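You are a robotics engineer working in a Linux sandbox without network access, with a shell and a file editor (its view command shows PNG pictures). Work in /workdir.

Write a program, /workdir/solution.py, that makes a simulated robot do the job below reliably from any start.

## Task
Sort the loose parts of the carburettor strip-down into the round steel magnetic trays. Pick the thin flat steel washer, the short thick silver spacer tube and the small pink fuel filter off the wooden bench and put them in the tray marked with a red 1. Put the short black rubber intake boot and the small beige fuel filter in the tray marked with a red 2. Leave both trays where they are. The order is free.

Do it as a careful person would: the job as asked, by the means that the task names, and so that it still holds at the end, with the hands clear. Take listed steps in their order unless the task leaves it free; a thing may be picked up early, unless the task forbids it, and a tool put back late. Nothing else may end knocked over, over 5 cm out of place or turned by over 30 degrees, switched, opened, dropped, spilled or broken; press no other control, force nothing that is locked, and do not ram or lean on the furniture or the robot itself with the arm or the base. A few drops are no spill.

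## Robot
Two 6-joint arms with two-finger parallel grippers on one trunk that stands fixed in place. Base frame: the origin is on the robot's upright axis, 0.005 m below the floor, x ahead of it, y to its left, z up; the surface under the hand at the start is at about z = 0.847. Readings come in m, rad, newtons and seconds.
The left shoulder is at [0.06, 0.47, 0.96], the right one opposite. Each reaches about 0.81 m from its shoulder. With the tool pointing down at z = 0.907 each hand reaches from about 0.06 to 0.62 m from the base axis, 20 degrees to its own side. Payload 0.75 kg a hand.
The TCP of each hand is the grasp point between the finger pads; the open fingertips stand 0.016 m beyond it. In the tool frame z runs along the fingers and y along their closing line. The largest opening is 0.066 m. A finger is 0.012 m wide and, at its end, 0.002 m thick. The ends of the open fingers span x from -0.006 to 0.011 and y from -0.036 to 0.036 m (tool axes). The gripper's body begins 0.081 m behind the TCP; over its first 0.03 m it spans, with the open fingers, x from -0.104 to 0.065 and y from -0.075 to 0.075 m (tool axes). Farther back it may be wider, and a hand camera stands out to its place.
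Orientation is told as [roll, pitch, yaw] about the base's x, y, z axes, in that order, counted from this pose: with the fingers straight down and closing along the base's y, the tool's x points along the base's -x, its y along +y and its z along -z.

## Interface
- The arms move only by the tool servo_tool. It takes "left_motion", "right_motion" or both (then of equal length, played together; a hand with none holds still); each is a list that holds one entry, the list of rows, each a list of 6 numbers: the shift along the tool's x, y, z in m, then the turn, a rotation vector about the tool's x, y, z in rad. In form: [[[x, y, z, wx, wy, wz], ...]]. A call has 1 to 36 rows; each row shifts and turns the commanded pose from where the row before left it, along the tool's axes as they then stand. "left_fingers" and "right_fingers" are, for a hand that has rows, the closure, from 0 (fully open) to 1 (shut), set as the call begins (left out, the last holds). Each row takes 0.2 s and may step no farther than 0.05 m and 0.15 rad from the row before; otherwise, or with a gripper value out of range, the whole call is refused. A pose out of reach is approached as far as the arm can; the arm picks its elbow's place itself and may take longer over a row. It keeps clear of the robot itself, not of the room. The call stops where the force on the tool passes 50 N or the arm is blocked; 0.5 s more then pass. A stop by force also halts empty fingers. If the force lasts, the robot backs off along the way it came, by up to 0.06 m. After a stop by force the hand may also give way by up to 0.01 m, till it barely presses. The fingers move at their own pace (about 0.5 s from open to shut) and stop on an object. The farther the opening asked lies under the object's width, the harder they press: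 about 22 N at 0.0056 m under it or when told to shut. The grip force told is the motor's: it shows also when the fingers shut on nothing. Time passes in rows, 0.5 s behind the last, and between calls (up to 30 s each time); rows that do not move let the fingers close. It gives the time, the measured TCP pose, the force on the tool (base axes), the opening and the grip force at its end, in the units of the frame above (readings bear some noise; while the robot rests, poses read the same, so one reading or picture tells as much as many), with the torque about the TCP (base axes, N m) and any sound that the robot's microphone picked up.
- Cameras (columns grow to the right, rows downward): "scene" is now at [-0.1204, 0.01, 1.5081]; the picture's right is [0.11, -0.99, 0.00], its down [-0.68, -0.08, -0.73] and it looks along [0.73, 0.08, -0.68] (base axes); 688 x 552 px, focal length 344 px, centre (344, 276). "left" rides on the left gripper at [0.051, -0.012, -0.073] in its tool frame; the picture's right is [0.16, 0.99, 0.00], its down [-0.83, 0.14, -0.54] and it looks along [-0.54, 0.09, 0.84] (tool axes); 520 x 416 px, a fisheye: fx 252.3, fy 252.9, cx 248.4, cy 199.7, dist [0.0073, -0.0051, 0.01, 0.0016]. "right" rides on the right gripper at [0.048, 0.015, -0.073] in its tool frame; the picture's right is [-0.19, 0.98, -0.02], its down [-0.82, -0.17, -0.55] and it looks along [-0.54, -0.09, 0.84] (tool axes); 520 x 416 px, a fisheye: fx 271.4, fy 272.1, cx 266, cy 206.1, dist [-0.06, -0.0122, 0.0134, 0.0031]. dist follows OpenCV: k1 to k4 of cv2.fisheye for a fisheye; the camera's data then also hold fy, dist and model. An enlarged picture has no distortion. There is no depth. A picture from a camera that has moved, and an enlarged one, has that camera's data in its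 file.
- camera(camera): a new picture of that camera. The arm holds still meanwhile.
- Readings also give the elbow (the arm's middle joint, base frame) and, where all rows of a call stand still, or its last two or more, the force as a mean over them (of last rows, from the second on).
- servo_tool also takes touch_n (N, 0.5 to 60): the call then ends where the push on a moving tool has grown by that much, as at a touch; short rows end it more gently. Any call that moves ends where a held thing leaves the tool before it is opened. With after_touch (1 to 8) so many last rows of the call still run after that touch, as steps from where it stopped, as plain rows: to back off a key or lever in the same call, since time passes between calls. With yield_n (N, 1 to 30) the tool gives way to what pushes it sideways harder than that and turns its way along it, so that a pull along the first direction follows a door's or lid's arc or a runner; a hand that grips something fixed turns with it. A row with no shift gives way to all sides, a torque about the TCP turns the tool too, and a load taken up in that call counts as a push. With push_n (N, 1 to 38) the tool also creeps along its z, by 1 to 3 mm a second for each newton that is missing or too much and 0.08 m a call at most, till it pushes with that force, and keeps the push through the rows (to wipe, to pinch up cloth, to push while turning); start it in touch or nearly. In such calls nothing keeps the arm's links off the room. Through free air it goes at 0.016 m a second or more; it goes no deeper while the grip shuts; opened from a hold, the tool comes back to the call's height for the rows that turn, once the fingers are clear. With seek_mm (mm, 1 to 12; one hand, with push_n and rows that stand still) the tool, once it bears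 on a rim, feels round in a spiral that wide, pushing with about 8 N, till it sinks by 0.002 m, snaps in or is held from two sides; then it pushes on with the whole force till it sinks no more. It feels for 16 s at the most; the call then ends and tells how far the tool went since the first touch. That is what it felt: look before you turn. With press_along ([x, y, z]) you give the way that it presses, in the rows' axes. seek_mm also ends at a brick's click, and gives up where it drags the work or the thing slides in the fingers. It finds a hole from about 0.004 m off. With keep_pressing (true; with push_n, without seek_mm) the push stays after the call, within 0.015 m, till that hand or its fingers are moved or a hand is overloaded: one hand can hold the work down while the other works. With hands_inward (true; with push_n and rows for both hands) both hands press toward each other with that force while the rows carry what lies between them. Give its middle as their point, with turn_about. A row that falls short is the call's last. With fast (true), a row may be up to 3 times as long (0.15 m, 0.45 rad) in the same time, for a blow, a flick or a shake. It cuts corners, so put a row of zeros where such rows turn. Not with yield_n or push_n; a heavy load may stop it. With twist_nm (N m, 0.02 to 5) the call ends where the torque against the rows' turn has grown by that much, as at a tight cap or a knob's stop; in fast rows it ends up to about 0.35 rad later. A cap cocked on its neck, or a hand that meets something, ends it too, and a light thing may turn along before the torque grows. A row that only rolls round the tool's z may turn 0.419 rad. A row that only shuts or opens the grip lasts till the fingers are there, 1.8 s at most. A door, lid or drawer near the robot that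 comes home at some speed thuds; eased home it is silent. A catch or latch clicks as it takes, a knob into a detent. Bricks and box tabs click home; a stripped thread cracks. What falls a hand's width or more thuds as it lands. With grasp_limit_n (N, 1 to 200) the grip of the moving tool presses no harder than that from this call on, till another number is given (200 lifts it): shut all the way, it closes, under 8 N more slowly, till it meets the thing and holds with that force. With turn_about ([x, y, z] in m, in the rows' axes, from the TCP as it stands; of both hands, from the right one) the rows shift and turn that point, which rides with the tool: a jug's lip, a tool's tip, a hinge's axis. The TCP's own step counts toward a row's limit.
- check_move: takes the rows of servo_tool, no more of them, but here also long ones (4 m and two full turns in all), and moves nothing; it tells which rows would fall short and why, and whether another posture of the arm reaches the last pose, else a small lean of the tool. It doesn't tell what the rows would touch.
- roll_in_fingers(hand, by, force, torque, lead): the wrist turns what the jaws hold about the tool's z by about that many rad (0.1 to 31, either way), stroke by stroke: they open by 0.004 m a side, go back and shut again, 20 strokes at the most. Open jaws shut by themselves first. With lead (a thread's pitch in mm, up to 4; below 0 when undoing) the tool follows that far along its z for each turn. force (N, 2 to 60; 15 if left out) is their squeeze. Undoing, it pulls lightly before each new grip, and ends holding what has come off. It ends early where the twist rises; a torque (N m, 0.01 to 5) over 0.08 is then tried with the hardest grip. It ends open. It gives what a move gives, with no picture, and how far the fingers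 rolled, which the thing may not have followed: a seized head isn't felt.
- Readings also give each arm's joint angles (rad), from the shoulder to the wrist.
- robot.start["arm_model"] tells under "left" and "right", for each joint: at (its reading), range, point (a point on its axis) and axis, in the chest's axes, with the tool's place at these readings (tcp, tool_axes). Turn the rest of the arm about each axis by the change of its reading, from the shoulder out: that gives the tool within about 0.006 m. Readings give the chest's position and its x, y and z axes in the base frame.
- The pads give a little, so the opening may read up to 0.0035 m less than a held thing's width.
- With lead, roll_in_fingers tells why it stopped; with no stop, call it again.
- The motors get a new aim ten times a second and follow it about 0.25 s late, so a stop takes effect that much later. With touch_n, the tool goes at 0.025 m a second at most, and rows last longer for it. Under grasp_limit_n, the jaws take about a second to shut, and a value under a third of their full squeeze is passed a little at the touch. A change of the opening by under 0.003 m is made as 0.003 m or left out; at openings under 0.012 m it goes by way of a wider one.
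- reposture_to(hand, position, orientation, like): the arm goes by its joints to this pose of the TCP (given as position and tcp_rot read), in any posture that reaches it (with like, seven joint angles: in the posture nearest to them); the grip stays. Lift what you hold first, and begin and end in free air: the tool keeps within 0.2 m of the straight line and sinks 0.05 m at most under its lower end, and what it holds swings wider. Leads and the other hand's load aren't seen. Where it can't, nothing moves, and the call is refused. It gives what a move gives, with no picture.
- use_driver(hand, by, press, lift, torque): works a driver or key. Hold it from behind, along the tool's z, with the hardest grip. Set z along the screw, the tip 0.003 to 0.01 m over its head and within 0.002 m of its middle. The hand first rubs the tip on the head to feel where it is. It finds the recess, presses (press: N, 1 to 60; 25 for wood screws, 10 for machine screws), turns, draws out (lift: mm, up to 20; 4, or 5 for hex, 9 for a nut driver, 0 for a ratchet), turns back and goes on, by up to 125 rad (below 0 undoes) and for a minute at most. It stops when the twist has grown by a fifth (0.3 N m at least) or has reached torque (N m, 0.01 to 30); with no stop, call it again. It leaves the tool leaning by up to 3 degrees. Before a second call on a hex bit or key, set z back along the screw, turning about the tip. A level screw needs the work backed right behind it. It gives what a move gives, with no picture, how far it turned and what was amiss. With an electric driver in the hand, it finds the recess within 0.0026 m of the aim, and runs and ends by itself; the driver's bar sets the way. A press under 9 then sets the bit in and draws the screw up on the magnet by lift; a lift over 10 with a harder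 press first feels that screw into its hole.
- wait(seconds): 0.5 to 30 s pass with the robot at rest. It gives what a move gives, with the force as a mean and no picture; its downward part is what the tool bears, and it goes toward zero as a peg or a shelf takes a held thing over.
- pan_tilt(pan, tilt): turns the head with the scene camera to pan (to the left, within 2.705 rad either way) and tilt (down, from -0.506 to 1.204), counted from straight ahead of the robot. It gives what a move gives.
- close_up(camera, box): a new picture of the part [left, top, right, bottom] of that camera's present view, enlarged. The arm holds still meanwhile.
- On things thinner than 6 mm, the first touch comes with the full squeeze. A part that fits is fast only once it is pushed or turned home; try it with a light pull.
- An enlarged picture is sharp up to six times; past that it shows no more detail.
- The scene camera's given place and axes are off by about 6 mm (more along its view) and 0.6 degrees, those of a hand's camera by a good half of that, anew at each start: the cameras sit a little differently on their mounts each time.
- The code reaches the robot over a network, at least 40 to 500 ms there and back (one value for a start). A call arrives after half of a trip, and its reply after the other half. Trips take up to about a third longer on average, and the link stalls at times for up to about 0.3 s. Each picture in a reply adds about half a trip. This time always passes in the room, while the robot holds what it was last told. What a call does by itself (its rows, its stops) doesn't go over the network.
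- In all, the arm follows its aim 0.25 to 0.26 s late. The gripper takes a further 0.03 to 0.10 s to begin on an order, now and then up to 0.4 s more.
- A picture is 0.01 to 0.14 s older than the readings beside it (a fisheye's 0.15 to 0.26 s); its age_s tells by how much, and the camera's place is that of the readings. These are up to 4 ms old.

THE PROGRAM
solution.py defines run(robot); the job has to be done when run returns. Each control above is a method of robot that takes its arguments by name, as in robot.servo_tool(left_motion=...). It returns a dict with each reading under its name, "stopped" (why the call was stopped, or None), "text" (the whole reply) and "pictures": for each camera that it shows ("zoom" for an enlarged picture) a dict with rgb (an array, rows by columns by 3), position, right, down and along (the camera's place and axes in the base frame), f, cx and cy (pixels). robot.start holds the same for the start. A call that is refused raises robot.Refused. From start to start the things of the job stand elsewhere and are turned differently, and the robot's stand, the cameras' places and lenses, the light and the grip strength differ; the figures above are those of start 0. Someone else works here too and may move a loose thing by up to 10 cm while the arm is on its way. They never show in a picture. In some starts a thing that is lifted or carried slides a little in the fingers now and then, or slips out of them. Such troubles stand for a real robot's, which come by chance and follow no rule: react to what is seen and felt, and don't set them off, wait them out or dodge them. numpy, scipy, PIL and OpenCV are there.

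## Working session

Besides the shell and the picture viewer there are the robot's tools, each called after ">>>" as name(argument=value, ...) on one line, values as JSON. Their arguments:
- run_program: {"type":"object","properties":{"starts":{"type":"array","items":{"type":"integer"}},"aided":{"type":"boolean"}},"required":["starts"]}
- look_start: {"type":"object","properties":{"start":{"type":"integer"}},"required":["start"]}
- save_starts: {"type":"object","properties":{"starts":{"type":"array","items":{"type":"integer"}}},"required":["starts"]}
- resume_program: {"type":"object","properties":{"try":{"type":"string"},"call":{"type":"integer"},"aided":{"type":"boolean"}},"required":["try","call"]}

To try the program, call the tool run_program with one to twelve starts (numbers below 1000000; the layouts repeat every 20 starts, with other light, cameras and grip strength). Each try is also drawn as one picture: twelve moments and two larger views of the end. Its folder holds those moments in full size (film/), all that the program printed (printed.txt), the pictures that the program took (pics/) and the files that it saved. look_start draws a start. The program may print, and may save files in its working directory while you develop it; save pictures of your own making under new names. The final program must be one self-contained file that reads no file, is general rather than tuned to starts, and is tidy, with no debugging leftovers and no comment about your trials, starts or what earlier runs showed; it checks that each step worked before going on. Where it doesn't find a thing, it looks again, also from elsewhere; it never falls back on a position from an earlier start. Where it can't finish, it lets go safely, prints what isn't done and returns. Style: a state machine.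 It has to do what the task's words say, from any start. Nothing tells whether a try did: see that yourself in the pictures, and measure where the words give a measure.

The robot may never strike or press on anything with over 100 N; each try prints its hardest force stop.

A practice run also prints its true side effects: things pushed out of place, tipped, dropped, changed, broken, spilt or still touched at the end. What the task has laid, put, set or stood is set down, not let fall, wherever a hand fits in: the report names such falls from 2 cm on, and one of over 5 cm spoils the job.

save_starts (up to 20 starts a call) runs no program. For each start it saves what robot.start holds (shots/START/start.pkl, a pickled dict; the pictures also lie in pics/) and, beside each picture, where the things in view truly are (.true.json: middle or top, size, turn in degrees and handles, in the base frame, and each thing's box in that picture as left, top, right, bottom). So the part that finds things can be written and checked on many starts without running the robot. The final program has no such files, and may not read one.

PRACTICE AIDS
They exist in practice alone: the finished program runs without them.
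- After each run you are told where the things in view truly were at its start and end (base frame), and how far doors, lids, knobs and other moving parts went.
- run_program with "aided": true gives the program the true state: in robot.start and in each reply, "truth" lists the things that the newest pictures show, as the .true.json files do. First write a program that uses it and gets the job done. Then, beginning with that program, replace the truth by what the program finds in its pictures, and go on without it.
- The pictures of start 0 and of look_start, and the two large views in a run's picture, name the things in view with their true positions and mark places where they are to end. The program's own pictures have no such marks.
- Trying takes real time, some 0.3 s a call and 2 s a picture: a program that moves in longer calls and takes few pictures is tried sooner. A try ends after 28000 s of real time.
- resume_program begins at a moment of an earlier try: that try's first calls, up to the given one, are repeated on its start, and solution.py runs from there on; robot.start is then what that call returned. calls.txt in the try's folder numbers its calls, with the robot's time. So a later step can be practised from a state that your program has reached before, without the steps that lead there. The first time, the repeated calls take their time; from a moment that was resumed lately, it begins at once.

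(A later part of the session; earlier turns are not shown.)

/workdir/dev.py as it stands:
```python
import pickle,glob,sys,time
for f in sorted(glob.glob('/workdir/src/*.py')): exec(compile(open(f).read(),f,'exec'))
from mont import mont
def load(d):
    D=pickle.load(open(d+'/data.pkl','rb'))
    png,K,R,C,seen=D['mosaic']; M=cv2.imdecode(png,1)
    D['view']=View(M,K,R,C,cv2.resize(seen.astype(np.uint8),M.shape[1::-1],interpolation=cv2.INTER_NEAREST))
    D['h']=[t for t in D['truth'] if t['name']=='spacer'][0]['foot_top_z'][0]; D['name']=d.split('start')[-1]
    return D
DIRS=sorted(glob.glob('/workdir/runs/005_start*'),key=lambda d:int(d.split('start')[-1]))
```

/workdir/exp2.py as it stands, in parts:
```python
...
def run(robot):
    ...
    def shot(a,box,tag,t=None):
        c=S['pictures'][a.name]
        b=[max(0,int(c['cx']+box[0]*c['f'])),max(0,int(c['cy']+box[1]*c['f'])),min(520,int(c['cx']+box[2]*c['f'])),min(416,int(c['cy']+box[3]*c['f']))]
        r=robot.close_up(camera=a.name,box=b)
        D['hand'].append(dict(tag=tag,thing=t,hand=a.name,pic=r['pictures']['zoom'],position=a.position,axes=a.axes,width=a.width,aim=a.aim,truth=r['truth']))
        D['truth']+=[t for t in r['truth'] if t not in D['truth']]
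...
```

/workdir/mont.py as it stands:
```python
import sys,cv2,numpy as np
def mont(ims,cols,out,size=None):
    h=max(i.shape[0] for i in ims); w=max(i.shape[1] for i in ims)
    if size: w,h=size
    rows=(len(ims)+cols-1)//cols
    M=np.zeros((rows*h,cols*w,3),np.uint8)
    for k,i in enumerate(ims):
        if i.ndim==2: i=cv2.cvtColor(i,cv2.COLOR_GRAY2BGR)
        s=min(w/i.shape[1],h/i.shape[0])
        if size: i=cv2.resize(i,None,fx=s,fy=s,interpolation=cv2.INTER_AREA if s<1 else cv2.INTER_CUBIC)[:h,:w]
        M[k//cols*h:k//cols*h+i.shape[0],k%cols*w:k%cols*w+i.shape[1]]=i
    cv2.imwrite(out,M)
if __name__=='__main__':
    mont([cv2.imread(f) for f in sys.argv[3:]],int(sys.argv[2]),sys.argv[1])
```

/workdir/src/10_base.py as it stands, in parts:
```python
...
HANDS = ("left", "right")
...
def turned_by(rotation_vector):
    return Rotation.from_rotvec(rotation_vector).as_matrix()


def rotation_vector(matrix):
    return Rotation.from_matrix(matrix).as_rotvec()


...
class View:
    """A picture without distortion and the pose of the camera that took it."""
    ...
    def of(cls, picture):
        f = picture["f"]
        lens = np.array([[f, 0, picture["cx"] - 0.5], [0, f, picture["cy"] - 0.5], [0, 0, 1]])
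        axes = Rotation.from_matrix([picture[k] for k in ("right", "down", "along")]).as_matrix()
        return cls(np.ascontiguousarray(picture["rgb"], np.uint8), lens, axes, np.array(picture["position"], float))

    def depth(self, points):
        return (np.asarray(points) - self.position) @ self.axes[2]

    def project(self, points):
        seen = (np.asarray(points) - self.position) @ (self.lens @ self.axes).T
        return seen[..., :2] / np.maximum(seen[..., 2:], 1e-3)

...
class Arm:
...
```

View /workdir/v/a.png

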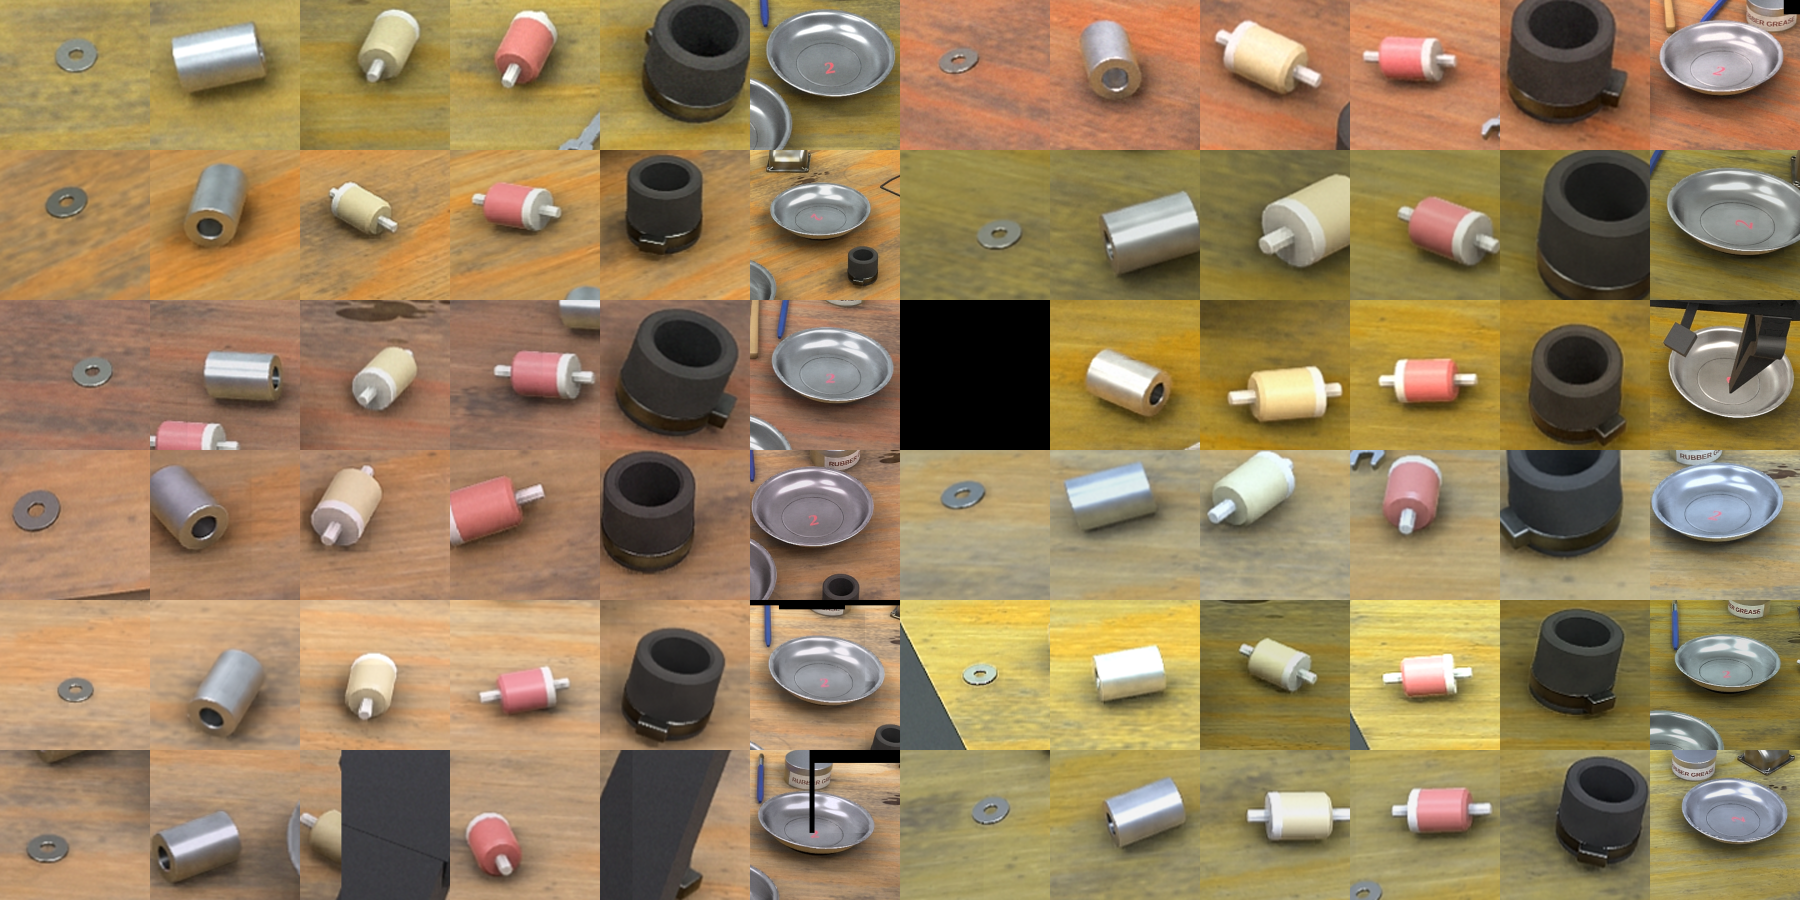

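```bash
cd /workdir && cat > t6.py <<'E'
from dev import *
ims=[]
for s in (7,16,13,5):
    D=load(f'runs/005_start{s}'); ims.append(D['view'].rgb[:,:,::-1])
mont(ims,2,'v/a.png',(688,552))
E
python3 t6.py; cat runs/005_start7/calls.txt | head -24 | tr '\n' ';'
```

```text
1 3.5 s servo_tool;2 4.4 s servo_tool;3 4.7 s close_up;4 5.1 s close_up;5 5.5 s close_up;6 6.0 s close_up;7 6.3 s close_up;8 6.7 s close_up;9 7.1 s close_up;10 7.5 s close_up;11 7.8 s close_up;12 8.2 s close_up;13 10.2 s servo_tool;14 11.3 s servo_tool;15 11.6 s close_up;16 12.9 s servo_tool;17 14.1 s servo_tool;18 17.4 s servo_tool;19 17.6 s close_up;20 21.0 s servo_tool;21 21.2 s close_up;22 21.7 s close_up;23 23.4 s servo_tool;24 23.7 s close_up;
```

View /workdir/v/a.png

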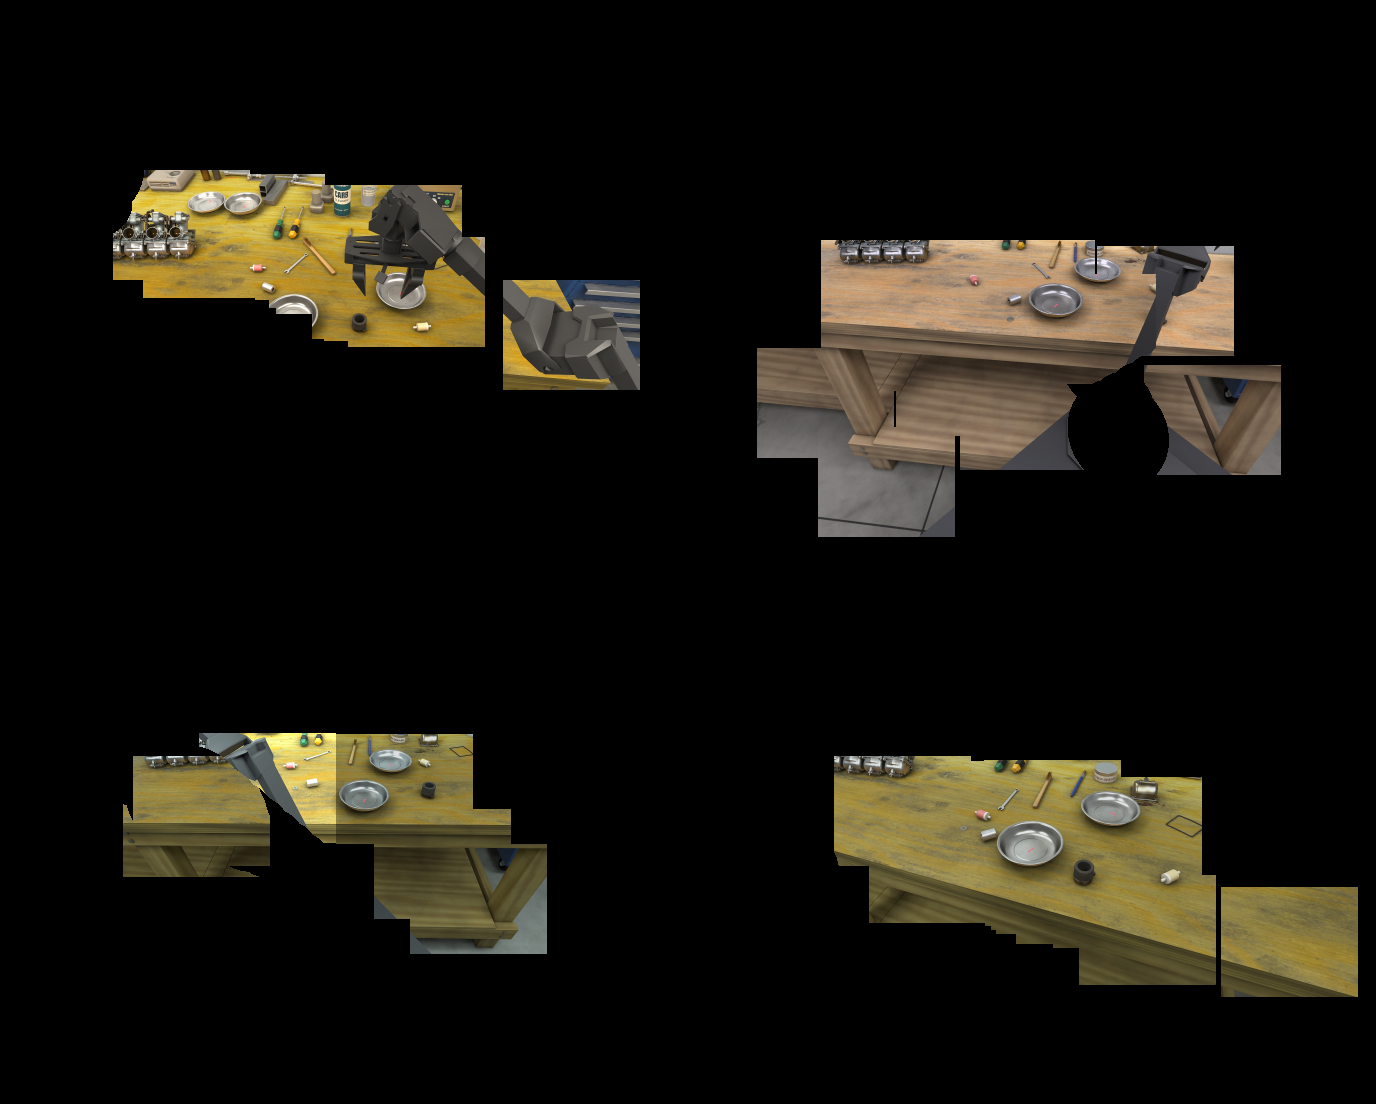

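```bash
cd /workdir
cat > t7.py <<'E'
from dev import *
def plan(v,lo,hi,z,res):
    A=np.array([[res,0,lo[0]-v.position[0]],[0,res,lo[1]-v.position[1]],[0,0,z-v.position[2]]]); H=v.lens@v.axes@A
    n=tuple(((np.array(hi)-lo)/res).astype(int))
    return cv2.warpPerspective(cv2.GaussianBlur(v.rgb,(0,0),1),H,n,flags=cv2.INTER_LINEAR|cv2.WARP_INVERSE_MAP),cv2.warpPerspective(v.valid,H,n,flags=cv2.INTER_NEAREST|cv2.WARP_INVERSE_MAP)>0
ims=[]
for s in (2,6,11,12,17,9):
    D=load(f'runs/005_start{s}'); v=D['view']
    c=np.array([t for t in D['truth'] if t['name']=='magnetic tray 1'][0]['top'][:2])
    im,ok=plan(v,c+[-.2,-.45],c+[.4,.45],D['h']+.012,.0015)
    L=np.log(im.astype(np.float32)+12); l=L.mean(2); ch=np.dstack([L[...,0]-L[...,1],L[...,2]-L[...,1]])
    warm=ok&(ch[...,0]-ch[...,1]>.25); w0=np.median(ch[warm],0)
    g=1-ch@w0/(w0@w0); wood=(ok&(g<.45)).astype(np.float32)
    f=np.dstack([l,ch]); loc=cv2.GaussianBlur(f*wood[...,None],(0,0),20)/(cv2.GaussianBlur(wood,(0,0),20)[...,None]+1e-6)
    g=1-(ch*loc[...,1:]).sum(2)/((loc[...,1:]**2).sum(2)+1e-3); dl=l-loc[...,0]
    print(s,w0)
    T=lambda a:np.ascontiguousarray(np.rot90(a)[:,::-1])
    ims+=[T(im[:,:,::-1]),T(cv2.applyColorMap(np.clip(g*255,0,255).astype(np.uint8),cv2.COLORMAP_JET)),T(cv2.applyColorMap(np.clip(128+dl*128,0,255).astype(np.uint8),cv2.COLORMAP_JET))]
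mont(ims,3,'v/a.png',(480,320))
E
python3 t7.py
```

```text
2 [ 0.35545492 -0.3022809 ]
6 [ 0.25283527 -0.18721151]
11 [ 0.0731225  -0.25050306]
12 [ 0.17878819 -0.23601007]
17 [ 0.0598979 -0.3677249]
9 [ 0.24067593 -0.24067593]
```

View /workdir/v/a.png

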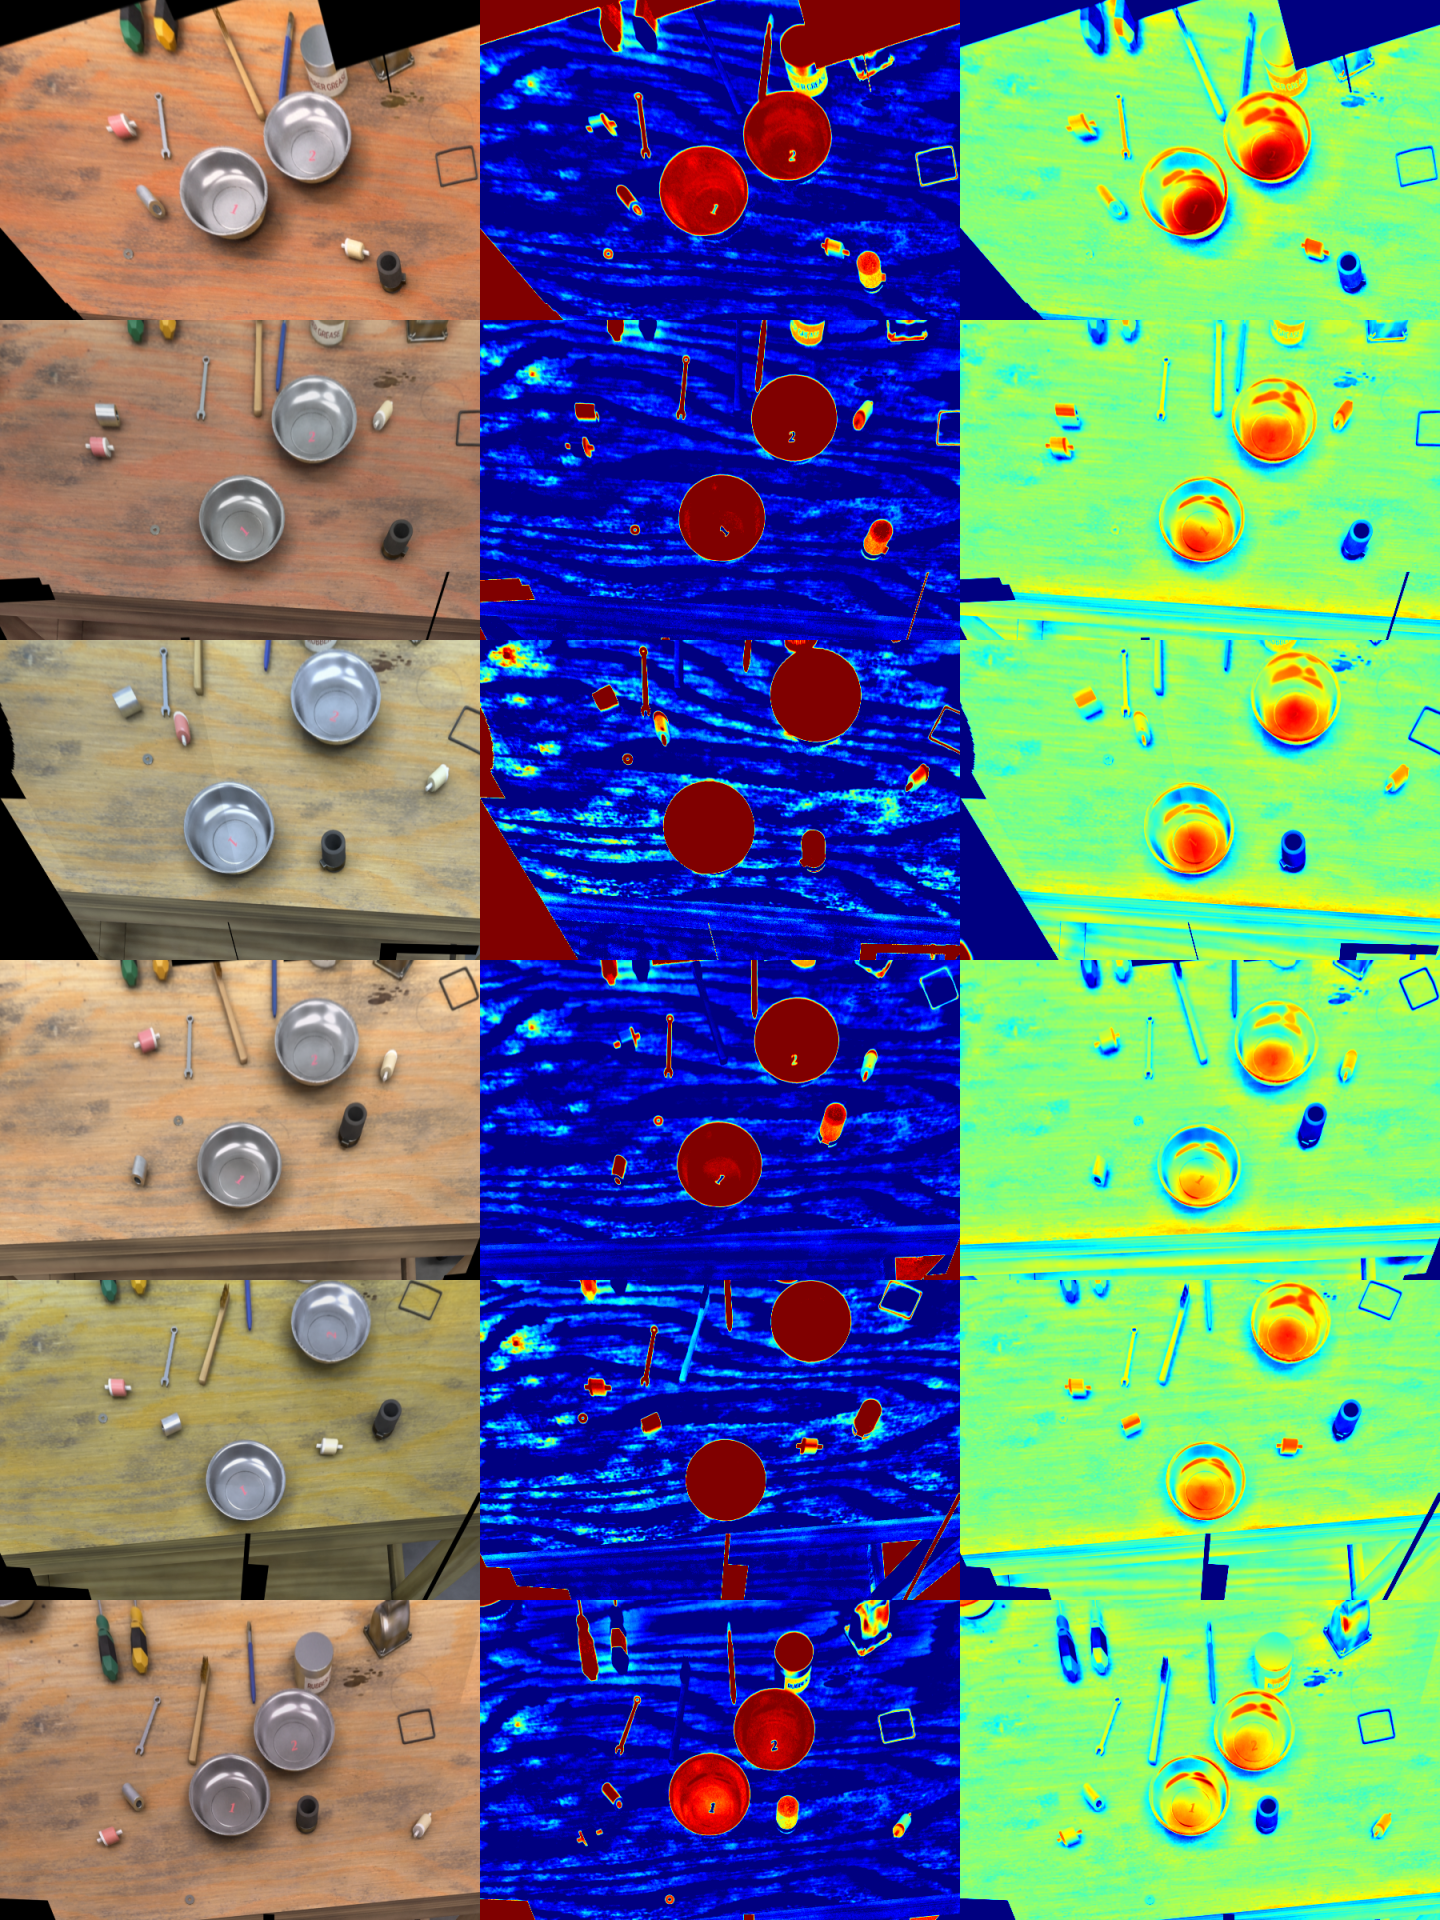

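```bash
cd /workdir && cat > src/20_bench.py <<'E'


def blur(image, sigma):
    return cv2.GaussianBlur(image, (0, 0), sigma)


def masked_blur(image, mask, sigma):
    weight = mask.astype(np.float32)
    return blur(image * weight[..., None], sigma) / (blur(weight, sigma)[..., None] + 1e-6)


def colours(rgb):
    """Log brightness, log red over green and log blue over green."""
    red, green, blue = np.moveaxis(np.log(np.asarray(rgb, np.float32) + 12), -1, 0)
    return np.stack([(red + green + blue) / 3, red - green, blue - green], axis=-1)


class Plan:
    """A view redrawn from straight above, true to scale at height z."""

    def __init__(self, view, centre, half, z, cell):
        self.cell, self.corner = cell, np.asarray(centre[:2]) - half
        size = int(2 * half / cell)
        steps = np.arange(size) * cell
        self.points = np.dstack([*np.meshgrid(self.corner[0] + steps, self.corner[1] + steps), np.full((size, size), z)])
        pixels = view.project(self.points).astype(np.float32)
        pixels[view.depth(self.points) < 0.01] = -1
        pixels_per_cell = cell * view.lens[0, 0] / np.linalg.norm(np.append(centre[:2], z) - view.position)
        self.rgb = cv2.remap(blur(view.rgb, 0.4 * pixels_per_cell), pixels, None, cv2.INTER_LINEAR)
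        self.valid = cv2.erode(cv2.remap(view.valid, pixels, None, cv2.INTER_NEAREST), np.ones((5, 5), np.uint8)) > 0
        self.colour = colours(self.rgb)

    def place(self, cells):
        return self.corner + self.cell * np.asarray(cells)

    def against_wood(self):
        """How grey (0 wood, 1 neutral), how bright and how red each cell is beside the wood around it."""
        tint = self.colour[..., 1:]
        warm = self.valid & (tint[..., 0] - tint[..., 1] > 0.2) & (self.rgb[..., 0] > 60)
        usual = np.median(tint[warm], axis=0) if warm.any() else np.array([0.2, -0.3])
        woody = warm & (tint @ usual > 0.55 * usual @ usual)
        small = max(2, int(len(woody) * self.cell / 0.008))
        sums = [cv2.resize(blur(cv2.resize(layer, (small, small), interpolation=cv2.INTER_AREA), 4), woody.shape)
                for layer in (self.colour * woody[..., None], woody.astype(np.float32))]
        wood = (sums[0] + 1e-3 * np.append(5, usual).astype(np.float32)) / (sums[1][..., None] + 1e-3)
        strength = np.maximum(np.linalg.norm(wood[..., 1:], axis=-1), 0.05)
        grey = 1 - (tint * wood[..., 1:]).sum(axis=-1) / strength ** 2
        red = (tint[..., 1] * wood[..., 1] - tint[..., 0] * wood[..., 2]) / strength
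        return grey, self.colour[..., 0] - wood[..., 0], red

    def grain(self):
        """The fine pattern of the bare wood, and where there is bare wood."""
        grey, bright, _ = self.against_wood()
        bare = self.valid & (blur(grey, 1.5) < 0.75) & (np.abs(bright) < 0.5)
        bare = cv2.erode(bare.astype(np.uint8), np.ones((5, 5), np.uint8)) > 0
        logs = np.log(self.rgb.astype(np.float32) + 30)
        return (masked_blur(logs, bare, 1.0) - masked_blur(logs, bare, 5)) * bare[..., None], bare


def match_grain(scene, view, z, cell, slack):
    """Pairs of bench points: where view's pose puts a patch of wood, and where the scene camera sees it."""
    height = view.position[2] - z
    centre = view.position[:2] + 0.5 * max(height, 0.12) * view.axes[2, :2]
    reach, side = int(slack / cell) + 2, 14
    half = np.clip(1.3 * height, 0.13, 0.3) + reach * cell
    ours, theirs = Plan(view, centre, half, z, cell), Plan(scene, centre, half, z, cell)
    (patches, bare), (field, known) = ours.grain(), theirs.grain()
    here, there = [], []
    spots = range(reach + side, len(bare) - reach - side, side)
    for row in spots:
        for col in spots:
            box = np.s_[row - side:row + side, col - side:col + side]
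            if bare[box].mean() < 0.85 or not known[box].any():
                continue
            window = field[row - side - reach:row + side + reach, col - side - reach:col + side + reach]
            fit = cv2.matchTemplate(window, patches[box], cv2.TM_CCORR_NORMED)
            _, best, _, (x, y) = cv2.minMaxLoc(fit)
            if 0.45 < best < 0.999 and 0 < min(x, y) and max(x, y) < 2 * reach:
                before, after = fit[[y, y - 1], [x - 1, x]], fit[[y, y + 1], [x + 1, x]]
                between = 0.5 * (before - after) / np.minimum(before + after - 2 * best, -1e-6)
                here.append((col - 0.5, row - 0.5))
                there.append(between + here[-1] + (x - reach, y - reach))
    if len(here) < 8:
        return np.zeros((0, 2)), np.zeros((0, 2))
    _, agree = cv2.findHomography(np.float32(here), np.float32(there), cv2.RANSAC, 2.0)
    agree = agree.ravel() > 0
    return ours.place(here)[agree], ours.place(there)[agree]


def pose_from_pairs(view, z, here, there):
    """The view with the pose that brings the pairs together. The scene's map may be slightly stretched."""
    rays = np.column_stack([here, np.full(len(here), z)]) - view.position
    spread = there - there.mean(axis=0)
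    noise = 0.0002 + 0.001 * np.linalg.norm(rays, axis=1, keepdims=True)
    doubt = np.array([0.1, 0.1, 0.1, 0.04, 0.04, 0.04, 0.01, 0.01])

    def misfit(change):
        turn, shift, (a, b) = np.split(change * doubt, [3, 6])
        eye, turned = view.position + shift, rays @ turned_by(turn).T
        hits = eye[:2] + turned[:, :2] * (z - eye[2]) / turned[:, 2:]
        return np.append((hits - there - spread @ [[a, b], [b, -a]]) / noise, change)

    change = least_squares(misfit, np.zeros(8), loss="soft_l1").x * doubt
    return View(view.rgb, view.lens, view.axes @ turned_by(change[:3]).T, view.position + change[3:6], view.valid)


def localise(scene, view, z, slack):
    """A hand's view with its true pose over the bench, found from the wood's grain; None if that fails."""
    height = view.position[2] - z
    fine = max(0.0007, height / 220)
    for cell, search, needed in ((2 * fine, slack, 10), (fine, 8 * fine, 18), (fine, 2 * fine, 18)):
        here, there = match_grain(scene, view, z, cell, search)
        DBG.append(len(here))
        if len(here) < needed:
            return None
        view = pose_from_pairs(view, z, here, there)
    return view
DBG=[]
E
cat > t8.py <<'E'
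from dev import *
for d in DIRS:
    D=load(d); v=D['view']; print('==',D['name'],D['h'])
    for H in D['hand']:
        if H['tag']=='tips': continue
        w=View.of(H['pic']); t0=time.time(); DBG.clear(); z=D['h']
        if H['tag']=='high':
            zs=np.arange(.79,1.03,.03); n=[len(match_grain(v,w,z,0.003,.075)[0]) for z in zs]; z=zs[np.argmax(n)]; print(n)
        u=localise(v,w,z,.075 if H['tag']=='high' else .05)
        if u is None: print('  FAIL',H['tag'],DBG); continue
        dR=u.axes.T@w.axes; P=u.position+dR@(H['position']-w.position)
        k=(H['position'][2]-v.position[2])/(P[2]-v.position[2])
        print(f"  {H['hand'][0]} {H['tag'][:6]}",DBG,np.degrees(H['axes'].T@rotation_vector(dR)).round(1),((P-H['position'])*1000).round(),'dz',round(1000*(v.position[2]-k*(v.position[2]-z)-D['h']),1),f'{time.time()-t0:.1f}s')
E
python3 t8.py
```

```text
== 1 0.847
[63, 61, 60, 55, 51, 46, 35, 14]
  l high [28, 152, 155] [ 1.9 -0.6  0.4] [42. 22. -5.] dz -45.8 1.2s
  l steel  [135, 800, 803] [ 2.3 -0.6 -1.8] [5. 5. 9.] dz -10.7 1.5s
  l spacer [161, 876, 878] [ 2.2 -0.6 -2.2] [3. 6. 8.] dz -9.7 1.6s
  l fuel f [111, 669, 675] [ 2.2 -0.6 -1.4] [12.  7.  8.] dz -8.9 1.4s
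  r intake [106, 598, 601] [-1.5  1.6 -2.3] [ 10. -18.   7.] dz -8.1 1.2s
  r fuel f [96, 523, 538] [-1.4  1.7 -2.4] [ 17. -17.   5.] dz -5.3 1.1s
== 2 0.946
[5, 7, 18, 53, 50, 48, 41, 39]
  l high [35, 240, 240] [ 0.8  2.2 -1. ] [ 66.  59. -19.] dz -32.1 1.4s
  l steel  [129, 740, 740] [ 0.5  2.  -1.1] [ 3.  7. 12.] dz -13.7 1.4s
  l intake [124, 789, 789] [ 1.1  1.7 -0.9] [ 8. 12. 15.] dz -17.2 1.5s
  l spacer [104, 678, 681] [ 0.6  2.  -1. ] [ 5.  9. 13.] dz -15.7 1.3s
  l fuel f [99, 626, 627] [ 0.2  1.8 -0.9] [ 5. 11.  6.] dz -7.5 1.2s
  l fuel f [129, 770, 767] [ 1.1  2.  -0.9] [ 7. 12. 13.] dz -15.0 1.5s
== 4 0.923
[0, 0, 0, 5, 8, 9, 9, 7]
  r high [10, 52, 52] [-0.7 -0.3  1.8] [10.  9.  9.] dz 2.8 0.8s
  r steel  [33, 191, 190] [-0.9  0.   2.3] [ 16. -14.   3.] dz -3.2 0.7s
  FAIL intake boot [0]
  r spacer [15, 48, 85] [-1.3  0.2  2.3] [ 15. -15.   0.] dz -0.4 0.4s
  FAIL fuel filter [0]
  FAIL fuel filter [0]
== 5 0.97
[6, 5, 8, 27, 49, 51, 42, 42]
  l high [50, 233, 236] [-2.5 -0.5 -1.3] [ 27.   0. -16.] dz -2.5 1.5s
  l steel  [169, 716, 714] [-3.3 -0.1  0.4] [ -2. -13.  -3.] dz 3.0 1.4s
  l intake [106, 504, 506] [-3.2 -0.4 -0.1] [  5. -15.  -1.] dz 1.1 1.1s
  l spacer [145, 649, 643] [-3.3 -0.2  0.5] [  0. -13.  -2.] dz 2.2 1.3s
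  l fuel f [159, 705, 699] [-3.2 -0.2  0. ] [ -1. -14.  -3.] dz 3.0 1.5s
  r fuel f [135, 707, 704] [-2.5 -2.2 -1.1] [  2. -16.   4.] dz -5.0 1.4s
== 6 0.936
[22, 38, 41, 41, 37, 37, 33, 33]
  l high [20, 150, 158] [-0.3  1.4 -1.7] [ 65.  27. -37.] dz -19.5 1.2s
  l steel  [145, 735, 734] [-0.4  1.5 -1.4] [-1. -3.  5.] dz -5.5 1.6s
  l spacer [130, 611, 618] [-0.2  1.4 -1.4] [-6. -8.  1.] dz -0.7 1.4s
  l fuel f [169, 816, 830] [-0.4  1.2 -1.5] [-4. -8.  4.] dz -4.8 1.8s
  r intake [152, 771, 769] [-1.9 -0.   2.1] [ 3. -6.  2.] dz -2.3 1.6s
  r fuel f [79, 405, 405] [-1.5 -0.3  2.3] [  0. -11.   2.] dz -2.1 0.9s
== 7 0.833
[49, 45, 45, 41, 38, 28, 9, 5]
  l high [21, 111, 109] [ 1.2  1.8 -3.1] [ 21.  10. -14.] dz -14.7 1.3s
  l steel  [25, 151, 157] [ 1.7  1.8 -4. ] [-7. -4.  5.] dz -5.3 0.7s
  l intake [66, 361, 363] [ 1.8  1.5 -3.7] [-10.   0.   3.] dz -3.3 1.0s
  l spacer [92, 497, 504] [ 1.6  1.6 -3.8] [-7. -5.  3.] dz -3.6 1.2s
  l fuel f [128, 649, 655] [ 1.6  1.6 -3.7] [-5. -6.  3.] dz -3.6 1.5s
  r fuel f [16, 89, 90] [-1.1 -1.3 -3. ] [-10.   0.  -4.] dz 6.3 0.5s
== 9 0.873
[50, 53, 54, 52, 45, 47, 35, 26]
  l high [25, 157, 191] [ 2.3 -1.4  1.2] [16. 31. -4.] dz -15.5 1.4s
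  l steel  [115, 575, 576] [ 2.7 -1.2 -0.8] [-0. 19.  3.] dz -3.1 1.3s
  l spacer [152, 815, 809] [ 2.8 -1.2 -0.6] [ 5. 22.  3.] dz -3.2 1.8s
  l fuel f [168, 896, 893] [ 2.8 -1.3 -0.9] [ 2. 21.  3.] dz -2.9 1.8s
  r intake [129, 646, 652] [-4.   2.6 -0.7] [12.  6. -1.] dz 1.2 1.4s
  r fuel f [167, 838, 845] [-4.1  2.6  1. ] [11.  7. -0.] dz 0.3 1.7s
== 11 0.968
[5, 6, 6, 43, 50, 46, 44, 40]
  l high [38, 235, 236] [ 1.1  0.2 -1.7] [ 66.  42. -20.] dz -23.0 1.5s
  l steel  [155, 863, 868] [ 1.7  0.1 -2.5] [18. 13.  9.] dz -10.4 1.7s
  l intake [109, 645, 644] [ 1.4  0.4 -2.4] [18. 14.  4.] dz -5.3 1.3s
  l spacer [118, 627, 627] [ 1.5  0.1 -2.9] [20. 15.  4.] dz -4.8 1.3s
  l fuel f [121, 745, 747] [ 1.5  0.1 -2.7] [19. 15.  7.] dz -8.0 1.6s
  r fuel f [146, 794, 794] [-0.9  0.7  0.2] [24.  3.  5.] dz -6.3 1.6s
== 12 0.927
[33, 31, 38, 41, 41, 43, 41, 30]
  l high [45, 281, 287] [-0.9 -1.4 -2. ] [-24. -17.  -4.] dz 19.3 1.5s
  l spacer [149, 654, 653] [-1.2 -1.5 -1.3] [-14. -15.  -6.] dz 6.6 1.4s
  l fuel f [48, 268, 269] [-0.8 -1.2 -0.5] [-16. -17.  -1.] dz 1.3 0.6s
  l steel  [92, 425, 426] [-1.  -1.3 -1. ] [-15. -14.  -4.] dz 4.7 0.9s
  r intake [139, 646, 646] [-0.5 -0.4  0.4] [-10.   3.  -1.] dz 1.2 1.4s
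  r fuel f [88, 382, 384] [-0.5 -0.2  0.7] [-10.   4.  -2.] dz 2.3 0.9s
== 13 0.944
[0, 6, 0, 39, 32, 26, 17, 8]
  l high [27, 143, 140] [-0.6 -1.1 -3.3] [ 67.  40. -16.] dz -34.7 1.2s
  l steel  [58, 435, 430] [-1.4 -1.2 -2.9] [ 1. -0. 12.] dz -14.0 1.1s
  l intake [18, 123, 142] [ 0.4 -1.6 -2.5] [ 3.  2. 23.] dz -28.1 0.9s
  l spacer [55, 419, 428] [-1.3 -1.2 -2.9] [ 2.  1. 12.] dz -14.0 1.0s
  l fuel f [73, 532, 535] [-1.3 -1.4 -3.2] [ 1.  1. 11.] dz -12.8 1.3s
  FAIL fuel filter [8]
== 16 0.966
[0, 0, 0, 4, 8, 7, 0, 0]
  FAIL high [6]
  r steel  [32, 189, 191] [-1.8  0.2 -0.1] [ 7. 13.  3.] dz -3.4 0.6s
  FAIL intake boot [0]
  r spacer [48, 256, 263] [-2.2  0.1 -0.6] [ 7. 15.  3.] dz -4.0 0.8s
  r fuel f [42, 196, 205] [-2.3  0.3  0.1] [ 7. 20.  1.] dz -1.1 0.7s
  FAIL fuel filter [0]
== 17 0.868
[43, 45, 47, 47, 43, 38, 32, 12]
  r high [23, 156, 159] [-0.3 -1.4  2.2] [  8. -17.  -4.] dz -9.8 1.3s
  r intake [131, 683, 685] [-0.8 -1.   2.5] [  3. -13.   4.] dz -4.1 1.4s
  r fuel f [135, 712, 715] [-0.7 -1.1  2.5] [  2. -12.   4.] dz -4.9 1.5s
  l steel  [170, 834, 835] [-4.2  1.3 -1.2] [14. -5.  1.] dz -1.4 1.6s
  l spacer [122, 625, 626] [-4.1  1.1 -0.9] [14. -8.  0.] dz -0.0 1.4s
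  l fuel f [138, 745, 747] [-3.9  1.3 -0.6] [15. -7.  2.] dz -1.8 1.5s
```

```bash
cd /workdir && cat > t9.py <<'E'
from dev import *
ims=[]
for d in DIRS[:4]:
    D=load(d)
    for H in [H for H in D['hand'] if H['tag']=='tips'][:2]:
        w=View.of(H['pic']); im=(255*(w.rgb[:,:,::-1]/255.)**.6).astype(np.uint8).copy()
        for s in(-1,1):
            for x in(-.006,.006):
                p=w.project(H['position']+H['axes']@[x,s*H['width']/2,.016]); cv2.circle(im,tuple(p.round().astype(int)),2,(0,0,255),-1)
        ims.append(im[60:420])
mont(ims[:6],3,'v/a.png')
E
python3 t9.py
```

```text
(no output)
```

View /workdir/v/a.png

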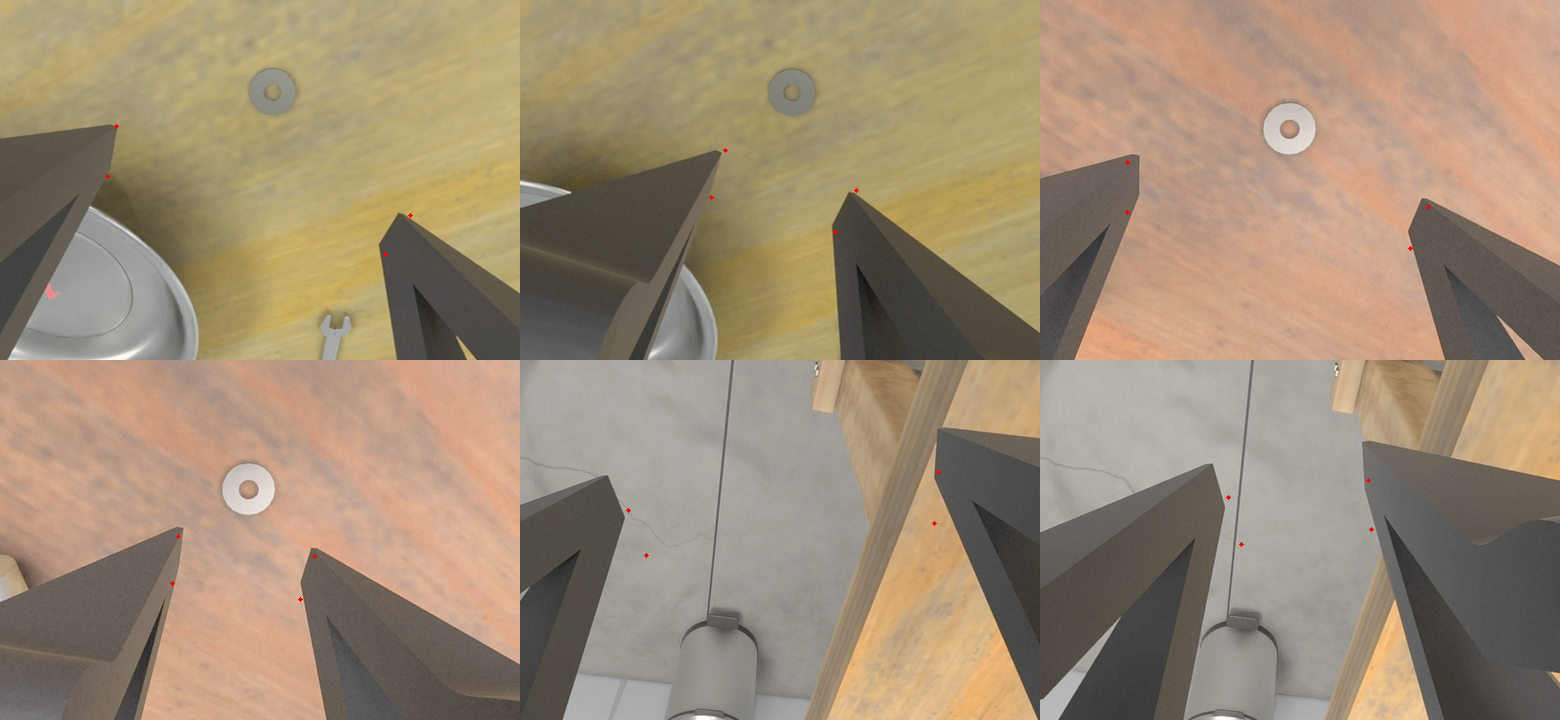

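```bash
cd /workdir && cat > t10.py <<'E'
from dev import *
cams=[]
for d in DIRS:
    D=load(d); S=pickle.load(open(f"shots/{D['name']}/start.pkl",'rb'))
    for h in HANDS:
        Hs=[H for H in D['hand'] if H['tag']=='tips' and H['hand']==h]
        if not Hs: continue
        a=Arm(h,S); c=View.of(S['pictures'][h])
        vs=[]
        for H in Hs:
            w=View.of(H['pic']); v=View(w.rgb,w.lens,c.axes@a.axes,a.axes.T@(c.position-a.position))
            vs.append((v,H['width'],blur(colours(w.rgb)[...,0],1.0)))
        cams.append((D['name'],h,vs))
def edges(m,w):
    out=[]
    for s,mm in((-1,m),(1,m)):
        xa,xb,y0,kx,ky,t0,kx2,ky2=mm
        y=w/2+y0
        A=np.array([xa,s*y,.016]);B=np.array([xb,s*y,.016]);O=A+[0,s*t0,0]
        for p,q,n in((O+np.array([kx2,s*ky2,-1])*.018,O,10),(A,B,8),(B,B+np.array([-kx,s*ky,-1])*.025,10)):
            for t in np.linspace(.15,.85,n): out.append((p+(q-p)*t,s*(q-p)))
    return np.array([o[0] for o in out]),np.array([o[1] for o in out])
def proj(v,c,P): return v.project((P-v.position-c[:3])@turned_by(c[3:])+v.position)
def normals(v,c,P,T):
    a=proj(v,c,P); t=proj(v,c,P+.01*T)-a; t/=np.linalg.norm(t,axis=1,keepdims=True); return a,np.c_[-t[:,1],t[:,0]]
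m=np.array([.005,-.005,0,.33,.05,.0015,.33,.38]); C=np.zeros((len(cams),6))
samp=lambda im,p:ndimage.map_coordinates(im,[p[...,1],p[...,0]],order=1,mode='nearest')
for k,(n,h,vs) in enumerate(cams):
    v,w,im=vs[0]; P,T=edges(m,w); _,N=normals(v,C[k],P,T)
    G=np.stack(np.meshgrid(*[np.arange(-.012,.0121,.001)]*3),-1).reshape(-1,1,3); px=v.project(P-G)
    sc=np.clip(samp(im,px+4*N)-samp(im,px-4*N),-.4,.4).mean(1); C[k,:3]=G[np.argmax(sc),0]
for it in range(4):
    obs=[]
    for k,(n,h,vs) in enumerate(cams):
        for v,w,im in vs:
            P,T=edges(m,w); a,N=normals(v,C[k],P,T); r=np.arange(-8,8.01,.1) if it<2 else np.arange(-3,3.01,.1)
            q=a[:,None]+r[:,None]*N[:,None]; e=np.exp(im); g=samp(e,q+N[:,None])-samp(e,q-N[:,None])
            obs.append((k,v,w,a+N*r[g.argmax(1)][:,None],N))
    def res(x):
        mm=x[:8]; c=x[8:].reshape(-1,6); E={w:edges(mm,w)[0] for w in set(o[2] for o in obs)}
        return np.concatenate([((proj(v,c[k],E[w])-o)*N).sum(1) for k,v,w,o,N in obs]+[(c/[.004,.004,.004,.006,.006,.006]).ravel()])
    r=least_squares(res,np.r_[m,C.ravel()],loss='soft_l1',x_scale='jac',max_nfev=8); m=r.x[:8]; C=r.x[8:].reshape(-1,6)
    print(m.round(5),np.median(abs(r.fun)),np.percentile(abs(r.fun),95))
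print(np.median(r.fun[:len(obs)*56].reshape(-1,56),0).round(1))
for (n,h,_),c in zip(cams,C): print(n,h,(c[:3]*1000).round(1),np.degrees(c[3:]).round(2))
print(C.mean(0)*1000,C.std(0)*1000)
E
python3 t10.py
```

```text
[ 5.0100e-03 -4.7500e-03 -1.5000e-04  3.1597e-01  8.6890e-02  1.9500e-03
  2.8785e-01  3.1128e-01] 0.4753528238008119 2.0625358676131573
[ 6.9600e-03 -3.0400e-03 -8.0000e-05  3.4749e-01  9.5960e-02  1.8700e-03
  2.1603e-01  4.1465e-01] 0.1978037528518201 0.7901804508583864
[ 7.4500e-03 -2.5200e-03 -9.0000e-05  3.4723e-01  9.5340e-02  1.8900e-03
  2.0698e-01  4.3047e-01] 0.1896265007181368 0.6459601521258541
[ 7.4500e-03 -2.5200e-03 -9.0000e-05  3.4670e-01  9.5080e-02  1.8900e-03
  2.0710e-01  4.2935e-01] 0.19170847150945064 0.6399158852363599
[ 0.   0.1  0.1 -0.1  0.1  0.   0.   0.1  0.   0.1  0.1  0.   0.  -0.1
 -0.1 -0.  -0.1 -0.  -0.  -0.  -0.1 -0.1 -0.1 -0.1 -0.1  0.  -0.   0.
  0.1  0.  -0.   0.   0.1 -0.  -0.   0.  -0.1 -0.   0.1  0.   0.  -0.
  0.  -0.  -0.  -0.1 -0.   0.   0.   0.1 -0.1  0.   0.  -0.  -0.  -0.1]
1 left [ 4.   0.2 -2.4] [-0.26 -0.17 -0.11]
1 right [ 2.1 -2.4 -2. ] [-0.05  0.06  0.22]
2 left [ 2.8 -0.4 -6.1] [0.19 0.03 0.06]
4 right [-7.7  0.8  1.8] [-0.13  0.02  0.32]
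5 left [-2.7  0.   1.9] [-0.03 -0.19 -0.03]
5 right [ 0.8 -2.7  0.7] [ 0.13 -0.11  0.07]
6 left [ 5.2  0.1 -5.1] [-0.01  0.05 -0.03]
6 right [-1.6 -3.9 -1.8] [-0.39 -0.45 -0.04]
7 left [ 0.4 -2.7 -1.7] [ 0.41 -0.13  0.06]
7 right [-2.7 -1.1 -1.2] [0.02 0.05 0.45]
9 left [3.4 1.3 2.3] [ 0.03  0.27 -0.45]
9 right [-3.3  1.   4.6] [-0.05  0.2   0.02]
11 left [ 2.7 -0.8 -2. ] [ 0.04 -0.08  0.13]
11 right [-1.8  0.1 -1.6] [-0.02 -0.05 -0.04]
12 left [-1.7 -8.5  4.4] [ 0.26 -0.02 -0.35]
12 right [-0.2  0.5  0.5] [ 0.04  0.08 -0.07]
13 left [ 4.3 -2.2 -7.2] [-0.22 -0.11 -0.22]
16 right [-1.5  1.6 -2.5] [-0.2  -0.05  0.43]
17 left [-5.   1.7  3.5] [-0.18  0.22  0.05]
17 right [0.9 1.4 0.2] [-0.03  0.17  0.58]
[-0.07495647 -0.80021508 -0.67981966 -0.38575838 -0.17195962  0.91555034] [3.28514673 2.37739717 3.18111439 3.16034037 2.83190864 4.36655394]
```

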